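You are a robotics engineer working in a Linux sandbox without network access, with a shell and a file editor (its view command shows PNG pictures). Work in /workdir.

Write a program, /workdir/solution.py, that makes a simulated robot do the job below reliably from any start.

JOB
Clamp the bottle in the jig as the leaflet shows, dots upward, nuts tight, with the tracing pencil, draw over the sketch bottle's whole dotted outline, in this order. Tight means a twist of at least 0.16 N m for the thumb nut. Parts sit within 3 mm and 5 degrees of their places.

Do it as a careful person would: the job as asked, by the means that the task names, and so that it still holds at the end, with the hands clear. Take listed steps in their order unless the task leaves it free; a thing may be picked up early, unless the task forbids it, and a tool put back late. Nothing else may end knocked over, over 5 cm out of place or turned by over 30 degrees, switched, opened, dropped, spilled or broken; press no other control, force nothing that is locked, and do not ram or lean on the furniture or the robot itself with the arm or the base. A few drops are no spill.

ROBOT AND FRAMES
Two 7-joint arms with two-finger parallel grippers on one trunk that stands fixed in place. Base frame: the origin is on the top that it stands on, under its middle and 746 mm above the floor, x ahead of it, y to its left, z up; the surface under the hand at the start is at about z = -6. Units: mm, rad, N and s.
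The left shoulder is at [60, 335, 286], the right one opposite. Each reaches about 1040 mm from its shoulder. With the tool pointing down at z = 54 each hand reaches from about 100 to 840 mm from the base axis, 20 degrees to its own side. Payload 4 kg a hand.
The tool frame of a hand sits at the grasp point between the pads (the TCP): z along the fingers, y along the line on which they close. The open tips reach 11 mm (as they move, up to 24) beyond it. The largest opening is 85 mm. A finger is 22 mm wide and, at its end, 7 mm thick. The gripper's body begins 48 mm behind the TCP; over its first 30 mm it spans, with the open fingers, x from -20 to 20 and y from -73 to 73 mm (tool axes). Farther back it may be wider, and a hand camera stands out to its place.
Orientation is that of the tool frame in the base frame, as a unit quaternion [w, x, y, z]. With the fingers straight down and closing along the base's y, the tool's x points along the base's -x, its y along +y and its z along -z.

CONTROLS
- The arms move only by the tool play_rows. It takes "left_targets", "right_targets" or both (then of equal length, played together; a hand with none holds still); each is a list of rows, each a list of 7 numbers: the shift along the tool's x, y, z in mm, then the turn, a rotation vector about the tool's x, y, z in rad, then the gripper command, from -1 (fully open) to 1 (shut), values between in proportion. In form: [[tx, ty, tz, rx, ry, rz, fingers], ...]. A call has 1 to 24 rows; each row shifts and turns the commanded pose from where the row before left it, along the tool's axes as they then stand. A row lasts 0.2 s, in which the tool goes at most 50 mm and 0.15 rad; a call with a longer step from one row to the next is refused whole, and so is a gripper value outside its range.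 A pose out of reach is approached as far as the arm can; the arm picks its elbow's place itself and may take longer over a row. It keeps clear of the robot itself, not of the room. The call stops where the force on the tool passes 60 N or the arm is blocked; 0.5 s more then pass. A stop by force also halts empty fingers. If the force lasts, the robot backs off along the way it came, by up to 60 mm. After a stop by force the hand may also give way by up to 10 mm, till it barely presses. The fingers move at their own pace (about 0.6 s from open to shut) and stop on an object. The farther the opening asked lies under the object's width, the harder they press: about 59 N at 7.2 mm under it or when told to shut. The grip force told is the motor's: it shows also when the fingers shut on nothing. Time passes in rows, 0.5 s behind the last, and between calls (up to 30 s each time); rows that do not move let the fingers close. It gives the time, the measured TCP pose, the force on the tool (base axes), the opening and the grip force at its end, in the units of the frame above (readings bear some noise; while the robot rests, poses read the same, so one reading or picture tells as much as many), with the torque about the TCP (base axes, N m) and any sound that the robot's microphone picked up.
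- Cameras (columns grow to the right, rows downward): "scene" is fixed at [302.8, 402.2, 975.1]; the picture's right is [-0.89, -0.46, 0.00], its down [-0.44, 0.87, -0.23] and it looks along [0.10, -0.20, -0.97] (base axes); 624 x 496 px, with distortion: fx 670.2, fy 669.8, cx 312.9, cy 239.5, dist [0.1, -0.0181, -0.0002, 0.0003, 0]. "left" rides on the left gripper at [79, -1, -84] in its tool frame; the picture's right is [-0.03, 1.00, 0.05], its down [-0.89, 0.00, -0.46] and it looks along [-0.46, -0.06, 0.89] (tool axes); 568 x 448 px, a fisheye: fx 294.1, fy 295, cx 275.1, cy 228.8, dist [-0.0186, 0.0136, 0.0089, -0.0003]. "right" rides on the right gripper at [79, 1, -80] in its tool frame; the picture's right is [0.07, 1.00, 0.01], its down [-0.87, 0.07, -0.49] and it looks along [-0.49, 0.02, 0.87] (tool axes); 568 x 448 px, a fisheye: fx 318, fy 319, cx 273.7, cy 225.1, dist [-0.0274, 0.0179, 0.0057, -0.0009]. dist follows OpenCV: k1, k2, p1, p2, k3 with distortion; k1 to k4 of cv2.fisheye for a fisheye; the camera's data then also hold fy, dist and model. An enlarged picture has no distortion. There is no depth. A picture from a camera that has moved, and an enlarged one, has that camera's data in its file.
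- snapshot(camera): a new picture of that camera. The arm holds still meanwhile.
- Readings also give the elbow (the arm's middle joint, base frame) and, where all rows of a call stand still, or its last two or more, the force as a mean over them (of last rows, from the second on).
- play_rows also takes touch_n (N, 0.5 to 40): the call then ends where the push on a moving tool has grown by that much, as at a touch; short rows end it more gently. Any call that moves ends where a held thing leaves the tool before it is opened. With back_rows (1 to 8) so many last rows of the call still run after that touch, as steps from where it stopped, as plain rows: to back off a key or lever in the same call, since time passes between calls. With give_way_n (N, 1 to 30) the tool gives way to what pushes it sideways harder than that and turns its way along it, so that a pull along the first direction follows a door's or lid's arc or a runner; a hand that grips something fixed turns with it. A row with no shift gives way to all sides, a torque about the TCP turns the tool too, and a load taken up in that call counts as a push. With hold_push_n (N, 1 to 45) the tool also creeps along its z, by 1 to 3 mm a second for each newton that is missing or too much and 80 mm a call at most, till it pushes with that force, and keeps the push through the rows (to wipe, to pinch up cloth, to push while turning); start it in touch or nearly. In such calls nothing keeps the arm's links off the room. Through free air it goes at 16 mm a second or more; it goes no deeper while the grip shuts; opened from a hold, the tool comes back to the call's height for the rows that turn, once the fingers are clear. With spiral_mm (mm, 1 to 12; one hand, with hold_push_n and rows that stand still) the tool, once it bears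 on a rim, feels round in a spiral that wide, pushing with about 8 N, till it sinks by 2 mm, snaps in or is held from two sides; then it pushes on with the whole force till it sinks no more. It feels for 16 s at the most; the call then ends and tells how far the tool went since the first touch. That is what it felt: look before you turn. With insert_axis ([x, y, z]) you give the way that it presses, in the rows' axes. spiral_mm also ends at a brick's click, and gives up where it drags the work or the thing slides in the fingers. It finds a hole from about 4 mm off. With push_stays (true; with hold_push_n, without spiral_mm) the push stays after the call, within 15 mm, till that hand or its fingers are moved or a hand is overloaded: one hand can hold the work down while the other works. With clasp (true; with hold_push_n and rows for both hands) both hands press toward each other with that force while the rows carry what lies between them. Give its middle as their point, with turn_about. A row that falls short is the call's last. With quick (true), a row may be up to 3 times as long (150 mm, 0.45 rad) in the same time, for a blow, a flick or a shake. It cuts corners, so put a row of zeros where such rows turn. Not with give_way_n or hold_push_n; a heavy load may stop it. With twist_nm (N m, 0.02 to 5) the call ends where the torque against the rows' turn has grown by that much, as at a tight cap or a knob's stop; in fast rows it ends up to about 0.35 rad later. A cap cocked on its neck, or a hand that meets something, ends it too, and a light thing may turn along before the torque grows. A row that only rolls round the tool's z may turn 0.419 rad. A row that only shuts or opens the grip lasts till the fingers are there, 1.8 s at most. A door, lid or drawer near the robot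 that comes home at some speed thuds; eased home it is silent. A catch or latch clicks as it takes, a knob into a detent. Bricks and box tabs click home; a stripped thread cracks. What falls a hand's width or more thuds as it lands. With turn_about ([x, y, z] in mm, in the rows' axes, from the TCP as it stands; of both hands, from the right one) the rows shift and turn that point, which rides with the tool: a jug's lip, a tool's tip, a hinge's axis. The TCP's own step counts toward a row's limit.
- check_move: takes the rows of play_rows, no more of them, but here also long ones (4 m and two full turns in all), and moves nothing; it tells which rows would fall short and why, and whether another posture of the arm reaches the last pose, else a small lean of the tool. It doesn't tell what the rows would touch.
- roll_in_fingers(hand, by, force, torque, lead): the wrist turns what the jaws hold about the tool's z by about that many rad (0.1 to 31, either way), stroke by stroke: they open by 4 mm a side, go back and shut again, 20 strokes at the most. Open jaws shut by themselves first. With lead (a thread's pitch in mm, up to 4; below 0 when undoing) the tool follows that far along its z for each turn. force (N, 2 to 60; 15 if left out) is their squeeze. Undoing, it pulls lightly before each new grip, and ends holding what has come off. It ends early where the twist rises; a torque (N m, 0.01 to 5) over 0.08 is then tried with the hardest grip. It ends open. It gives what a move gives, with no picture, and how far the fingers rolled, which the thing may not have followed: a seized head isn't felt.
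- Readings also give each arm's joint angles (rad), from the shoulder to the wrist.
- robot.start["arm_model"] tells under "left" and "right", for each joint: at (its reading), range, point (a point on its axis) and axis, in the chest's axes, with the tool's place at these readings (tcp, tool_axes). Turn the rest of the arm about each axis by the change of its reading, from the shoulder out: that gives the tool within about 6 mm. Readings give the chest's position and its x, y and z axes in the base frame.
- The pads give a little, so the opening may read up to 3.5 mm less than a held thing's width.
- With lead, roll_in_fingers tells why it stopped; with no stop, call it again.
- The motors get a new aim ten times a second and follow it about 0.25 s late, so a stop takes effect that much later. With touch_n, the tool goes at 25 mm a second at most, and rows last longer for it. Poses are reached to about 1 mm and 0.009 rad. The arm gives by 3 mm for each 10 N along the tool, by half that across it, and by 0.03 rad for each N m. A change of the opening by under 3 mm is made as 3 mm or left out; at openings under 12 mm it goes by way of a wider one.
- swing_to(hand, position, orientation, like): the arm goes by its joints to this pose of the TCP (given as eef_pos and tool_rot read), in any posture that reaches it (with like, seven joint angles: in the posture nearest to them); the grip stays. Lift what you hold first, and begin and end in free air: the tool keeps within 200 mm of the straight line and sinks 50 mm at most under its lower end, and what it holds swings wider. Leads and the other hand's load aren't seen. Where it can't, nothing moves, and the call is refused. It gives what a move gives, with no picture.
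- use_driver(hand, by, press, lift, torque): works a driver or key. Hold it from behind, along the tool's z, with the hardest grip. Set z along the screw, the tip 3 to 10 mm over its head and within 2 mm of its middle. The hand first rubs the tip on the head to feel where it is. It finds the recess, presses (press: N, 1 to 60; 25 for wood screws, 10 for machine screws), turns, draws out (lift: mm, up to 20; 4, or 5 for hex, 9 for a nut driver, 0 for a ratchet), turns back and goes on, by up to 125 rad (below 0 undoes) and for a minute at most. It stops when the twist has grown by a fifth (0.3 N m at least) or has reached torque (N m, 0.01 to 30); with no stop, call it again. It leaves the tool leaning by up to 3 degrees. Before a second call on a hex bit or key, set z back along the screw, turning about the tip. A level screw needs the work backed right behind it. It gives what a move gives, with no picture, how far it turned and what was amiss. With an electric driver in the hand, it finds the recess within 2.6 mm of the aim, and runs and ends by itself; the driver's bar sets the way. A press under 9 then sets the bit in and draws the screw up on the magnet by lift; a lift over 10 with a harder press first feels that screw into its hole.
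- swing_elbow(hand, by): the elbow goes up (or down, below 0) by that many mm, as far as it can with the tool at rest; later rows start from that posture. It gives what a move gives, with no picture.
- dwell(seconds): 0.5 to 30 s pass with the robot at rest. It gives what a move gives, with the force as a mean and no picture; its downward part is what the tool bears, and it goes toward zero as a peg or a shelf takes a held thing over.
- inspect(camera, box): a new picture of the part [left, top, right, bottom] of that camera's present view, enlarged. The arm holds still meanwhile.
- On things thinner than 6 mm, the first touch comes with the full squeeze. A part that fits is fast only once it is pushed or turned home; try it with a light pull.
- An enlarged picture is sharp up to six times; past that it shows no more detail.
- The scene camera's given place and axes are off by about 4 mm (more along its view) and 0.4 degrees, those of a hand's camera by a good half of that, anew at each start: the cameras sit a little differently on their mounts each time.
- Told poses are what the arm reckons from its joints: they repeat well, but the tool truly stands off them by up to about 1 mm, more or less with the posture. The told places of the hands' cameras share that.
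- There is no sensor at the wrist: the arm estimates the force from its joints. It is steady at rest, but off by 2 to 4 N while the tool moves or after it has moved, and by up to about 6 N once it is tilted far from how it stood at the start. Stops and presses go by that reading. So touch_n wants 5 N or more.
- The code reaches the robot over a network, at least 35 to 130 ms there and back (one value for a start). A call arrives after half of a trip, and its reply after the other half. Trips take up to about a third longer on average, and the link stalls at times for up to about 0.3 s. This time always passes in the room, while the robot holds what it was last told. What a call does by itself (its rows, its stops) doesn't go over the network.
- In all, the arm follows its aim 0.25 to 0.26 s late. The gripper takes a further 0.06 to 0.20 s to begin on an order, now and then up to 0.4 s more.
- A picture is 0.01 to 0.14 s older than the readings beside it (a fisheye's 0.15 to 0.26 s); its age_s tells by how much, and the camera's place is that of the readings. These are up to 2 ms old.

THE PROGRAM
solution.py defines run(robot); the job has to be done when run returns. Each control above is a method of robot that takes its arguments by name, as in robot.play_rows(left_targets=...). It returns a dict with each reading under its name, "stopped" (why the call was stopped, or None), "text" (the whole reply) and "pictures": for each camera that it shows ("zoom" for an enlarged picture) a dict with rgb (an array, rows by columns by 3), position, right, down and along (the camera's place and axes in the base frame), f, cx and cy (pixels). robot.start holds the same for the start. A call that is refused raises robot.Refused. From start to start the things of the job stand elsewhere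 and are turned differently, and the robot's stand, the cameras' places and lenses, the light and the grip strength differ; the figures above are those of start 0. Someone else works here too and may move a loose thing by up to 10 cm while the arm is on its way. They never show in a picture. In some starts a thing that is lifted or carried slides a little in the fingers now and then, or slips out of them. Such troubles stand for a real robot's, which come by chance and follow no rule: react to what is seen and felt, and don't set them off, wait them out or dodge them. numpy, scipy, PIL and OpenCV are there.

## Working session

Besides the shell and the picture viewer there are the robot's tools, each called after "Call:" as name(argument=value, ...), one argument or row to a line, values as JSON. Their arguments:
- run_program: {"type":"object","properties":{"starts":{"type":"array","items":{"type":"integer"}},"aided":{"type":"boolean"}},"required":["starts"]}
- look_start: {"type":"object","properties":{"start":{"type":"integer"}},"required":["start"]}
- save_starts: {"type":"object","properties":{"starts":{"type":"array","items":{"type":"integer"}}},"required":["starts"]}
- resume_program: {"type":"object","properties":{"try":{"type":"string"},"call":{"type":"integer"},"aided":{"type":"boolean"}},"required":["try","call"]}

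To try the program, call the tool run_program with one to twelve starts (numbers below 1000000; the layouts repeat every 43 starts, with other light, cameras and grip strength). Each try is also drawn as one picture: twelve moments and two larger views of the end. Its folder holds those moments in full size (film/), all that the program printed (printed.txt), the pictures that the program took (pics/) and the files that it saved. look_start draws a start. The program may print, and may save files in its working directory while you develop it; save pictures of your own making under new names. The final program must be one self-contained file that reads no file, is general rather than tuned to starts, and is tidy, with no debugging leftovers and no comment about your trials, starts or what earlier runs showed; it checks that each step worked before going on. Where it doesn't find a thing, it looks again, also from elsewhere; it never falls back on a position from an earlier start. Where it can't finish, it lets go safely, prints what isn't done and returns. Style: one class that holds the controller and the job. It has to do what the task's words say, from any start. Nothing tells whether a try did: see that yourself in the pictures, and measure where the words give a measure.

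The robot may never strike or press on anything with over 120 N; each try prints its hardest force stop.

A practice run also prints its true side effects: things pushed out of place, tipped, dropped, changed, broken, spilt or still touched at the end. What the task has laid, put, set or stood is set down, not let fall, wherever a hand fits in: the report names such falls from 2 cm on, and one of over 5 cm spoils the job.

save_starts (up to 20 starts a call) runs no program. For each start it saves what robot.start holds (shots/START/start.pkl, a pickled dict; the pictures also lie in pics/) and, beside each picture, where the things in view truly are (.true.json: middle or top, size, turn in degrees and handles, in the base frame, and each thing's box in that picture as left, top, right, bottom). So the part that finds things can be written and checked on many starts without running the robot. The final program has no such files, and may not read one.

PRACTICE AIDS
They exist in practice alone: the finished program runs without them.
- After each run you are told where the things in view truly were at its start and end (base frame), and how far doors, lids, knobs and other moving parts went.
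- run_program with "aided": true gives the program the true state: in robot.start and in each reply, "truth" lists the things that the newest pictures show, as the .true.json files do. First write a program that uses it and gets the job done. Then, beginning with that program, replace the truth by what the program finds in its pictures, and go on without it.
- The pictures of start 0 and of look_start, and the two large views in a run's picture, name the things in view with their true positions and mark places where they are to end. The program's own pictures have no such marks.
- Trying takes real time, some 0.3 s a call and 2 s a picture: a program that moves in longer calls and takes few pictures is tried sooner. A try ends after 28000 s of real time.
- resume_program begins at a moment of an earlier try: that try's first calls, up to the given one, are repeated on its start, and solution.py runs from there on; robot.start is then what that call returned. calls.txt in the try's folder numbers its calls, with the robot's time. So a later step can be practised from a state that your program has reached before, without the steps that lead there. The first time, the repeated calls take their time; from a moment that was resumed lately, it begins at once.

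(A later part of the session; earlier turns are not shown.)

```bash
cd /workdir && wc -l src/* && cat dev/build.sh
```

```text
   142 src/a_geometry.py
   325 src/b_shapes.py
   140 src/c_fit.py
   142 src/d0_spot.py
   140 src/d1_dots.py
   240 src/e_arm.py
   145 src/f_robot.py
   368 src/g_plan.py
   121 src/h_look.py
   115 src/h_search.py
   348 src/i_job.py
   251 src/j_draw.py
    69 src/k_steps.py
     4 src/z_run.py
  2550 total
#!/bin/sh
# build.sh [experiment.py]: library + experiment, or the plain program without the notes
cd /workdir
if [ -n "$1" ]; then cat $(ls src/*.py | grep -v z_run) dev/exp_head.py "$1" > solution.py; else cat src/*.py | grep -vE '^ *self\.(note|keep_skin)\(' > solution.py; fi
python3 -m py_compile solution.py && rm -rf __pycache__
```

```bash
cd /workdir && cat src/g_plan.py
```

```text
    # ------------------------------------------------------------ planning and travel

    def kit_spheres(self, without=()):
        """Points on all things that stand on the table, as spheres."""
        points = [carried(pose, SHAPES[name]["skin"]) for name, pose in self.poses.items() if name not in without]
        radii = [8.0 if name == LEAFLET else 0.5 for name in self.poses if name not in without]
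        return np.vstack([self.trunk, *[np.column_stack([p, np.full(len(p), r)]) for p, r in zip(points, radii)]])

    def other_arm(self, hand):
        return arm_spheres(self.arms[other(hand)], self.tool(other(hand)), self.reading[other(hand) + "_elbow"])

    def wall_room(self, stand):
        """How far, in mm, wrist and elbow keep from the walls behind and beside the leaflet, and from the shelf."""
        if self.room is None:
            return np.inf
        wrist, elbow, shoulder = carried(inverse(self.room), [stand[key] for key in ("wrist", "elbow", "shoulder")])
        side = max(620, shoulder[0] + 40)
        return min(10 - wrist[1], max(75, shoulder[1]) - elbow[1], side - wrist[0], side + 40 - elbow[0],
                   *[max(front - y, 560 - z, x) for (x, y, z), front in ((wrist, -15), (elbow, -65 - stand["sway"]))])

    def margin(self, hand, tool, opening, spheres):
        """How comfortable a tool pose is: below 0 it can't be taken, and 30 is as good as any."""
        arm = self.arms[hand]
        stand = posture(arm, tool)
        margin = min(30, stand["spare"] - 4, 80 * (arm["limits"][6] - 0.08 - abs(stand["roll"])), self.wall_room(stand),
                     2 * (carried(tool, HAND_CORNERS)[:, 2].min() - self.table - 8))
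        return margin if margin < 0 else min(margin, 4 * clearance(arm, tool, opening, spheres) - 2)

    def approach_margin(self, hand, tool, opening, spheres, rise):
        """The least margin on the way to a tool pose from rise mm above it or behind it."""
        if tool[2, 2] > -0.3:
            return -1
        tips = carried(inverse(self.poses[JIG]) @ tool, tip_corners(opening))
        margin = 30 if (tips[:, 2] > PLATE_TOP * (np.abs(tips[:, :2]) < [PLATE_END, PLATE_SIDE]).all(1)).all() else -1
        poses = [shift(z=height) @ tool for height in (0, rise / 3, rise)] + [tool @ shift(z=-45)] * int(tool[2, 2] > -0.97)
        for pose in poses + [within_reach(self.arms[hand], drawn_back(tool))]:
            if margin >= 0:
                margin = min(margin, self.margin(hand, pose, opening, spheres))
        return margin

    def doubt(self, hand, tool, within=70.0):
        """A cost for tool poses like those that have led nowhere in the present step."""
        gaps = [gap(at_height(tool, 0), at_height(pose, 0)) for tried, pose in self.spoilt if tried == hand]
        return sum(30 * max(0.15, 1 - angle) for distance, angle in gaps if distance < within)

    def rooms(self, hand, tool, kit, neighbour):
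        """The room, in mm, that a hand and its load have at a pose: from things, table, walls, other arm and joint limits."""
        arm, stand = self.arms[hand], posture(self.arms[hand], tool)
        things, corners = clearance(arm, tool, self.opening(hand), kit), [*HAND_CORNERS, *tip_corners(self.opening(hand))]
        if hand in self.held:
            name, in_hand = self.held[hand]
            things = min(things, solid_clearance(SHAPES[name]["solids"], tool @ in_hand, np.vstack([kit, neighbour])))
            corners = np.vstack([corners, carried(in_hand, SHAPES[name]["skin"])])
        return np.array([things, carried(tool, corners)[:, 2].min() - self.table, 25 + self.wall_room(stand),
                         spheres_gap(arm_spheres(arm, tool, stand["elbow"]), neighbour) - 8,
                         10 * stand["spare"], 200 * (arm["limits"][6] - abs(stand["roll"]))])

    def route(self, hand, goal, alone=False, effort=300):
        """Poses, one row apart, on a roomy way to a goal, or None; alone leaves the other arm out of account."""
        arm, start, low = self.arms[hand], self.aims[hand], self.table + 180 + 40 * (hand in self.held)
        rooms = partial(self.rooms, hand, kit=self.kit_spheres(), neighbour=self.other_arm(hand)[:1 if alone else None])
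        ends = [(start, rooms(start) - 2), (goal, rooms(goal) - 2)]
        least = np.minimum(ends[0][1], 0.4)
        blocked = [pose for pose in self.blocked[hand] if min(gap(pose, start)[0], gap(pose, goal)[0]) > 40]

        def is_free(lack, tool):
            wanted = np.minimum(*[room + 0.15 * gap(end, tool)[0] for end, room in ends]).clip(None, 22)
            return all(gap(pose, tool)[0] > 35 for pose in blocked) and (rooms(tool) >= (wanted - lack).clip(least)).all()

        def lowest(tool):
            """A load is carried low, so that it can't fall far."""
            wanted, z = rooms(tool).clip(None, 22) - 2, tool[2, 3]
            while (rooms(at_height(tool, z - 10)) >= wanted.clip(least)).all():
                z -= 10
            return z

        for lack in (1, 8, 15, 22) if is_free(22, goal) else ():
            free = partial(is_free, lack)
            way = next((way for way in plain_ways(arm, start, goal, low) if all(map(free, way[::-4] + way))), None)
            way = way or winding_way(arm, start, goal, low, free, effort * (lack > 1))
            if way:
                return sunk([start, *way], lowest) if hand in self.held else way
        return None

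    def travel(self, hand, goal, going_past=False):
        """Takes the hand through free air to a goal. The other arm makes way, unless the hand is going past it and can."""
        self.busy, self.last_goal = hand, goal
        if np.less(gap(self.aims[hand], goal), (15, 0.15)).all():
            way = straight(self.aims[hand], goal, 30)
        else:
            way = going_past and self.route(hand, goal) or self.clear_way(hand, goal)
        if not way:
            raise Trouble(f"there is no clear way for the {hand} hand")
        if not self.drive(hand, way):
            raise Trouble(f"the {hand} hand was stopped on its way")

    def clear_way(self, hand, goal):
        """Has the other arm make way, and gives a way to the goal, or None. A hand that hems that arm in first lets it out."""
        for _ in range(2):
            wanted = self.route(hand, goal, alone=True)
            if not wanted:
                break
            self.make_way(other(hand), swept(self.arms[hand], [self.aims[hand], *wanted[::2], goal, shift(z=-90) @ goal]))
            way = self.route(hand, goal)
            if way:
                return way
            self.make_way(hand, self.other_arm(hand), 200)
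        return None

    def drive(self, hand, way):
        """Follows a way, and tells whether to its end. After a stop the hand goes back a little, and later ways avoid that place."""
        passed = [self.aims[hand], *way[:self.advance(hand, way)]]
        if len(passed) <= len(way):
            self.blocked[hand].append(self.tool(hand))
            self.advance(hand, straight(self.aims[hand], passed[-1], 30) + passed[-2:-5:-1])
        return len(passed) > len(way)

    def advance(self, hand, way):
        """Follows a way piece by piece, and keeps the elbow up; gives how many of the poses were passed."""
        done = 0
        while done < len(way):
            delicate = any(self.is_delicate(hand, tool) for tool in way[done:done + 9])
            piece = way[done:done + (2 if delicate else 7)]
            stopped = self.follow(hand, piece)
            self.untwist(hand)
            self.straighten(hand, 15 if delicate or abs(self.joints(hand)[2]) > 0.5 else 60)
            self.check_hold(hand)
            if stopped:
                return done + int(np.argmin([np.dot(gap(self.tool(hand), pose), (1, 300)) for pose in piece]))
            done += len(piece)
        return done

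    def is_delicate(self, hand, tool):
        """Whether the elbow swings aside easily at a tool pose, or has little room to do so."""
        arm, stand = self.arms[hand], posture(self.arms[hand], tool)
        return (stand["bend"] < 0.7 or self.wall_room(stand) < 70
                or clearance(arm, tool, self.opening(hand), np.vstack([self.trunk, self.other_arm(hand)])) < 35)

    def untwist(self, hand):
        """Turns back an upper arm that has twisted while it stood upright, if the hand has room to sway meanwhile."""
        swing, lean, twist, elbow, _, bend, roll = self.joints(hand)
        tool = self.tool(hand)
        sway = norm(tool[:3, 3] - self.arms[hand]["shoulder"]) * abs(lean) * np.sin(twist / 2) ** 2
        if abs(twist) > 1.3 and min(self.rooms(hand, tool, self.kit_spheres(), self.other_arm(hand))[:4]) > sway + 20:
            with suppress(self.robot.Refused):
                self.reading = self.robot.swing_to(hand=hand, position=tool[:3, 3].tolist(), orientation=list(self.reading[hand + "_tool_rot"]),
                                                   like=[swing - twist, lean * float(np.cos(twist)), 0, elbow, 0, bend, roll])
                self.aims[hand] = self.tool(hand)
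            if gap(tool, self.tool(hand))[0] > 4:
                raise Trouble(f"the {hand} arm was stopped as it turned")

    def straighten(self, hand, beyond):
        """Brings an elbow that has swung aside back up, as the plans expect it."""
        drop = posture(self.arms[hand], self.tool(hand))["elbow"] - self.reading[hand + "_elbow"]
        if norm(drop) > beyond:
            self.reading = self.robot.swing_elbow(hand=hand, by=float(max(drop[2], 0) + 40))

    def unwind(self, hand):
        """Rolls a wrist back from the end of its range, where it would keep the elbow from coming up."""
        arm, roll = self.arms[hand], self.joints(hand)[6]
        excess = abs(roll + wrapped(posture(arm, self.tool(hand))["roll"] - roll)) - arm["limits"][6] + 0.1
        if excess > 0:
            self.move(hand, self.aims[hand] @ turn(-(excess + 0.1) * arm["roll_sense"] * np.sign(roll) * Z), touch_n=15)

    def waiting_places(self, hand):
        """Poses in which the hand can wait, each with a cost for how much of the work it crowds or hides."""
        arm, leaflet, kit = self.arms[hand], self.poses[LEAFLET], self.kit_spheres()
        area = carried(leaflet, [(x, y, 20) for x in np.linspace(-420, 440, 16) for y in np.linspace(-420, -10, 8)])
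        eye = self.lens("scene")["pose"][:3, 3]
        rays = unit(area - eye)
        rings = [(*ring, 0) for ring in (TUCKED, (320, 250), (450, 250), (600, 380))] + [(240, 380, spin) for spin in (0, -1.3, 1.3)]
        for azimuth, (radius, height, spin) in itertools.product(np.linspace(-2.6, 2.6, 27), rings):
            x, y = arm["shoulder"][:2] + radius * np.array([np.cos(azimuth), np.sin(azimuth)])
            place = pointing_down(x, y, self.table + height, azimuth + spin)
            if self.margin(hand, place, 85, kit) > 0 and clearance(arm, place, 85, kit) > 30:
                spheres = swept(arm, [place])
                hides = (norm(np.cross(rays[:, None], spheres[:, :3] - eye)) < spheres[:, 3]).any(1).mean()
                yield hides + 2 * np.mean(norm(area[:, :2] - [x, y]) < 240) - min(abs(y), 550) / 1500 + (height + radius) / 2000, place

    def make_way(self, hand, needed, room=55.0):
        """Takes the hand to a waiting place, unless it is well clear of the spheres that the other arm needs."""
        arm, now = self.arms[hand], self.tool(hand)
        if spheres_gap(arm_spheres(arm, now, self.reading[hand + "_elbow"]), needed) >= room:
            return
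        options = [(cost + 0.1 * max(0, room + 15 - spheres_gap(swept(arm, [place]), needed)) + gap(now, place)[0] / 8000, place)
                   for cost, place in self.waiting_places(hand)]
        for _, place in sorted(options, key=lambda option: option[0]):
            if gap(now, place)[0] < 20:
                return
            way = self.route(hand, place, effort=20)
            if way:
                self.drive(hand, way)
                return

    def seats(self, name):
        """The poses that a part may take in the jig, and how far above them its way in begins."""
        crosswise = (np.pi / 2, -np.pi / 2)
        if name in NUTS:
            side = HOLE_OFFSET * NUT_SIDES[name]
            poses, rise = [flat_pose(STUD_X, side, THREAD_TOP, a) for a in np.arange(12) * np.pi / 6], 30
        else:
            poses, rise = {
                BELLY_CHOCK: ([flat_pose(PEG_X, 0, PLATE_TOP, a) for a in crosswise], 45),
                NECK_CHOCK: ([flat_pose(STUD_X, 0, PLATE_TOP, a) for a in crosswise], 95),
                BAR: ([flat_pose(STUD_X, 0, BAR_IN_JIG, a) for a in crosswise], 55),
                BOTTLE: ([shift(-1, 0, BOTTLE_IN_JIG)], 75),
                PENCIL: ([flat_pose(33, 0, BOTTLE_IN_JIG + 20, a) for a in np.arange(12) * np.pi / 6], 50),
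            }[name]
        return [self.poses[JIG] @ pose for pose in poses], rise

    def plan(self, name, pose, grips, places, rise=45, touched=(), hands=HANDS, suits=None):
        """The best way to bring a thing from a pose, or in the hand that has it, to one of the places that suits.

        Touched are the things that it meets there. A plan has a merit, and if there is a way, all else about it.
        """
        holder = self.holder(name) if pose is None else None
        if holder:
            grips = [(0, inverse(self.held[holder][1]), self.opening(holder))]
        hands = [holder] if holder else [hand for hand in hands if hand not in self.held or hand == self.holder(name)]
        around, beside = self.kit_spheres(without=[name, HOLDERS.get(name)]), self.kit_spheres(without=[name, *touched])
        best, suited = dict(merit=-np.inf), lru_cache(maxsize=None)(lambda index: not suits or suits(places[index]))
        for (cost, grip, width), hand in itertools.product(grips, hands):
            cost += 0 if holder else 3 * (hand != self.busy) + self.doubt(hand, pose @ grip)
            if 30 - cost <= best["merit"]:
                continue
            taking, gape = (30, 0) if holder else max(
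                (self.approach_margin(hand, pose @ grip, width + gape, around, 45) * share, gape) for gape, share in ((20, 1), (9, 0.6)))
            for index, place in enumerate(places):
                if taking < 0 or taking - cost <= best["merit"]:
                    break
                placing = self.approach_margin(hand, place @ grip, width + 10, beside, rise)
                merit = min(taking, placing) - 0.1 * (30 - placing) - cost - self.doubt(hand, place @ grip)
                if placing >= 0 and merit > best["merit"] and suited(index):
                    best = dict(merit=merit, hand=hand, grip=grip, width=width, gape=gape, place=place)
        return best

    def plan_seat(self, name, pose=None, hands=HANDS):
        """The best way to bring a thing to its seat in the jig, which takes one of its usual grips."""
        pose, grips = self.poses.get(name) if pose is None else pose, SHAPES[name]["grips"]
        if pose is None:
            grip = inverse(self.held[self.holder(name)][1])
            if not any(np.less(gap(grip, usual), (12, 0.25)).all() for _, usual, _ in grips):
                return dict(merit=-np.inf)
        return self.plan(name, pose, grips, *self.seats(name), [JIG, *self.fitted], hands)

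    def free_spots(self, name):
        """Spots on the table before the leaflet with room for a thing; the handiest first."""
        around = self.kit_spheres(without=[name])
        around = around[around[:, 2] < 200]
        spots = carried(self.room, grid(np.arange(-340, 460, 20), np.arange(-500, -120, 20), [0]))[:, :2]
        room = (cdist(spots, around[:, :2]) - around[:, 3]).min(1) - SHAPES[name]["radius"]
        order, chosen = np.argsort(norm(spots - HANDY) - 4 * room.clip(None, 80)), []
        for spot in spots[order][room[order] > 20]:
            if all(norm(spot - earlier) > 90 for earlier in chosen):
                chosen.append(spot)
        return chosen[:12]

    def places_on_table(self, name, spots, rotations):
        """Poses in which a thing, turned by one of the rotation vectors, may be let go on the spots."""
        return [flat_pose(*spot, self.table + LET_GO_HEIGHT, yaw) @ resting(name, rotation)
                for spot in spots for yaw in np.arange(8) * np.pi / 4 for rotation in rotations]

    def plan_relay(self, name):
        """A way to bring a thing as far as it can go: to a spot from which it can go on to the jig, else just upright,
        else onto its end, from which it can be righted, else into the open. The pencil goes to its block."""
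        pose, shape = self.poses.get(name), SHAPES[name]
        upright = pose is not None and pose[2, 2] > 0.95
        grips = shape["grips"] + ([] if pose is None or name == PENCIL and upright else turning_grips(name, pose))
        if name == PENCIL:
            places = [self.poses[PENCIL_BLOCK] @ flat_pose(0, 0, PENCIL_IN_BLOCK, yaw) for yaw in np.arange(32) * np.pi / 16]
            return self.plan(name, pose, grips, [] if upright else places, touched=[PENCIL_BLOCK])

        def goes_on(rotations, place):
            lying = shift(z=-LET_GO_HEIGHT) @ place
            places = self.places_on_table(name, [place[:2, 3]], rotations)
            return "hand" in (self.plan(name, lying, turning_grips(name, lying), places) if places else self.plan_seat(name, lying))

        ends = np.unique([side * np.pi / 2 * axis for axis, _, _ in shape.get("pinches", []) if not axis[2] for side in (1, -1)], axis=0)
        stages = [([0 * X], partial(goes_on, []))]
        if not upright:
            stages += [([0 * X], None), (ends, partial(goes_on, [0 * X]))]
            stages += [] if pose is None else [([rotation_vector(pose)], partial(goes_on, ends))]
        plans = (self.plan(name, pose, grips, self.places_on_table(name, self.free_spots(name), rotations), suits=suits)
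                 for rotations, suits in stages)
        return next((plan for plan in plans if "hand" in plan), dict(merit=-np.inf))

    def usable_holds(self, hand, holds):
        """The holds that a hand can take, each as its merit, tool pose and width and the spheres that the arm needs."""
        arm, kit = self.arms[hand], self.kit_spheres()
        for cost, pose, width in holds:
            tool, margin = self.poses[JIG] @ pose, 30
            tips = carried(tool, tip_corners(width))
            around = kit[(kit[:, 2] + kit[:, 3] > tips[:, 2].min() + 2) & (cdist(kit[:, :3], tips).min(1) > 10 * (width == 0))]
            for stop in (tool, near_hold(tool, width), drawn_back(tool)):
                margin = margin if margin < 0 else min(margin, self.margin(hand, stop, width and width + 12, around))
            if margin >= 0:
                merit = min(margin, clearance(arm, tool, 0, self.trunk)) - cost - 30
                yield merit, tool, width, swept(arm, [tool, drawn_back(tool)])

    def plan_with_hold(self, hand, ways_to_work, holds):
        """The best way for a hand to work while the other one takes one of the holds, and that hand's poses for it.

        The ways come best first, each as a merit, poses in the jig's frame, and spheres for the arm and for what it holds.
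        """
        best, usable = dict(merit=-np.inf), None
        for working, poses, needed, load in ways_to_work:
            if working <= best["merit"] + 2:
                break
            usable = list(self.usable_holds(other(hand), holds)) if usable is None else usable
            padded = needed + np.outer((needed[:, 2] - self.table - 150).clip(0, 300) / 20, [0, 0, 0, 1])
            options = []
            for merit, tool, width, spheres in usable:
                room = spheres_gap(spheres, padded) if working + merit > best["merit"] - 10 else 0
                if room > 0 and solid_clearance(hand_solids(round(width)), tool, load) > 4:
                    options.append((min(merit, 2 * room - 30), inverse(self.poses[JIG]) @ tool, width))
            options.sort(key=lambda option: -option[0])
            if options and working + options[0][0] > best["merit"]:
                best = dict(merit=working + options[0][0], hand=hand, poses=poses, holds=options[:40])
        return best

    def strokes(self, hand, name):
        """Ways for a hand to turn a nut; the poses lie along one stroke."""
        arm, jig, around = self.arms[hand], self.poses[JIG], self.kit_spheres(without=[JIG, *self.fitted])
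        on_nut = shift(STUD_X, HOLE_OFFSET * NUT_SIDES[name], NUT_IN_JIG) @ SHAPES[name]["grips"][0][1]
        middle = -arm["roll_sense"] * posture(arm, jig @ on_nut)["roll"]
        poses = [on_nut @ turn((middle + 0.3 * step) * Z) for step in range(-8, 9)]
        margins = [self.approach_margin(hand, jig @ pose, 36, around, 22) for pose in poses]
        options = [(min(margins[first:first + steps + 1]) - cost - 1.2 * abs(first + steps / 2 - 8)
                    - self.doubt(hand, jig @ poses[first]), poses[first:first + steps + 1])
                   for steps, cost in ((8, 0), (4, 9), (2, 22)) for first in range(17 - steps)
                   if min(margins[first:first + steps + 1]) >= 0]
        elbow, aside = posture(arm, jig @ on_nut)["elbow"], unit(np.cross(Z, (jig @ on_nut)[:3, 3] - arm["shoulder"]))
        for merit, stroke in sorted(options, key=lambda option: -option[0]):
            swings = (20 + 6 * len(stroke)) * np.linspace(-1, 1, len(stroke))
            needed = [arm_spheres(arm, jig @ pose, elbow + swing * aside) for pose, swing in zip(stroke, swings)]
            yield merit, stroke, np.vstack(needed[::2]), []

    def slants(self, hand, grip):
        """Ways for a hand to draw with the pencil in a grip; the poses bound the drawing, and the last lies above it."""
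        arm, jig, around = self.arms[hand], self.poses[JIG], self.kit_spheres(without=[JIG, PENCIL, *self.fitted])
        options = []
        for along, across, spin in itertools.product((0, -0.25, 0.25, -0.5, 0.5), (0, -0.2, 0.2), np.arange(12) * np.pi / 6):
            pencil = turn(np.array([across, along, 0])) @ turn(spin * Z)
            poses = [shift(*point) @ pencil @ grip for point in DRAWING_BOUNDS]
            margin = min(self.margin(hand, jig @ pose, SHAPES[PENCIL]["width"], around) for pose in poses)
            if margin >= 0:
                glance = np.arccos(unit((pencil @ grip @ self.mounts[hand])[:3, 3])[2])
                cost = 30 * along ** 2 + 25 * abs(across) + 40 * max(0, glance - 0.55) + self.doubt(hand, jig @ poses[-1])
                options.append((margin - cost, poses, pencil[:3, 2]))
        for merit, poses, axis in sorted(options, key=lambda option: -option[0]):
            load = [(*carried(jig, point + height * axis), radius) for point in DRAWING_BOUNDS
                    for height, radius in ((0, 1), (8, 2), (16, 4), (26, 4), (38, 9), (50, 9))]
            yield merit, poses, swept(arm, [jig @ pose for pose in poses]), np.array(load)

    def plan_screwing(self, name):
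        """The best way to tighten a nut. A press on the bottle over its chock comes first, as that holds both bottle and base."""
        best, choices = dict(merit=-np.inf), ((BOTTLE_SPOTS[:1], 15), (BOTTLE_SPOTS[1:2], 5), (PLATE_SPOTS, -15))
        for (spots, enough), hand in itertools.product(choices, sorted(HANDS, key=lambda hand: hand != self.busy)):
            if best["merit"] < enough:
                plan = self.plan_with_hold(hand, self.strokes(hand, name), pressing_holds(spots))
                best = max(best, plan, key=lambda option: option["merit"])
        return best

    def plan_drawing(self, hand, grip):
        """The best way to draw. A grip on the bottle comes first, as it keeps that stiller than a press does."""
        presses = [(cost + 40, pose, width) for cost, pose, width in pressing_holds(BOTTLE_SPOTS[1:])]
        return self.plan_with_hold(hand, self.slants(hand, grip), gripping_holds() + presses)
```

```bash
cd /workdir; grep -n "def turning_grips" -A42 src/b_shapes.py; cat dev/why.py
```

```text
313:def turning_grips(name, pose):
314-    """Grips on a thing at any pose, leaning so far that the hand can turn it onto another face."""
315-    floor, grips = carried(pose, SHAPES[name]["skin"])[:, 2].min() + 2.5, []
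316-    for (axis, width, point), side in itertools.product(SHAPES[name].get("pinches", []), (-1, 1)):
317-        closing, over = side * pose[:3, :3] @ axis, shift(*carried(pose, point))
318-        if abs(closing[2]) < (0.2 if name == PENCIL else 0.75):
319-            down = unit(closing * closing[2] - Z)
320-            over[:3, :3] = np.column_stack([np.cross(closing, down), closing, down])
321-            for lean in (0, 0.3, -0.3, 0.6, -0.6, 0.8, -0.8, 0.97, -0.97):
322-                tool = over @ turn(lean * Y) @ shift(z=9 - tip_reach(width))
323-                lift = max(0, floor - carried(tool, tip_corners(width))[:, 2].min())
324-                grips.append((8 + 10 * abs(closing[2]) + 6 * abs(abs(lean) - 0.8), inverse(pose) @ shift(z=lift) @ tool, width))
325-    return grips
from kin import *
def rooms(j,hand,tool,alone=True):
    arm,kit=j.arms[hand],j.kit_spheres();nb=j.other_arm(hand)[:1 if alone else None];name,ih=j.held.get(hand,(None,None));st=posture(arm,tool)
    return np.array([clearance(arm,tool,j.opening(hand),kit),solid_clearance(SHAPES[name]['solids'],tool@ih,np.vstack([kit,nb])) if name else 80,25+j.wall_room(st),spheres_gap(arm_spheres(arm,tool,st['elbow']),nb)-8,10*st['spare'],500*(arm['limits'][6]-abs(st['roll']))]).round()
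class Why(Blind):
    def route(s,h,g,alone=False,**k):
        t=time.time();w=super().route(h,g,alone,**k)
        if not w and not k:print('NOWAY',h,'alone' if alone else 'both','start',rooms(s,h,s.aims[h],alone),'goal',rooms(s,h,g,alone),g[:3,3],'%.1fs'%(time.time()-t))
        return w
    def dump(s):pass
def blind(f,cls=Why):
    st=pickle.load(open('/workdir/runs/'+f,'rb'));R=Kin(0);R.start=st.pop('start');st.pop('x');j=R.j=cls.__new__(cls);vars(j).update(st);j.robot=R
    R.r=dict(j.reading);R.r['stopped']=None;j.log=[];j.info=[];j.step='x';vars(j).setdefault('room',ROOMS[int(f.split('start')[1].split('/')[0])%43]);vars(j).setdefault('blocked',{h:[] for h in HANDS});vars(j).setdefault('marks',np.zeros((0,2)));vars(j).setdefault('free_turn',dict.fromkeys(NUTS,34.6));return j
if __name__=='__main__':
    j=blind('039_start276/trouble1.pkl');print(j.attempt(lambda:j.turn_bottle(1,.06),2),j.log,j.robot.worst)
    j=blind('039_start294/trouble1.pkl');print(j.attempt(lambda:j.mount(BOTTLE),2),j.log,j.robot.worst)
def failed(f,cls=Why):
    i=int(f.split('fail')[1].split('_')[0]);R=Kin(i);j=R.j=cls.__new__(cls);vars(j).update(pickle.load(open(f,'rb')));j.robot=R;j.room=ROOMS[i];R.r=dict(j.reading);return j
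```

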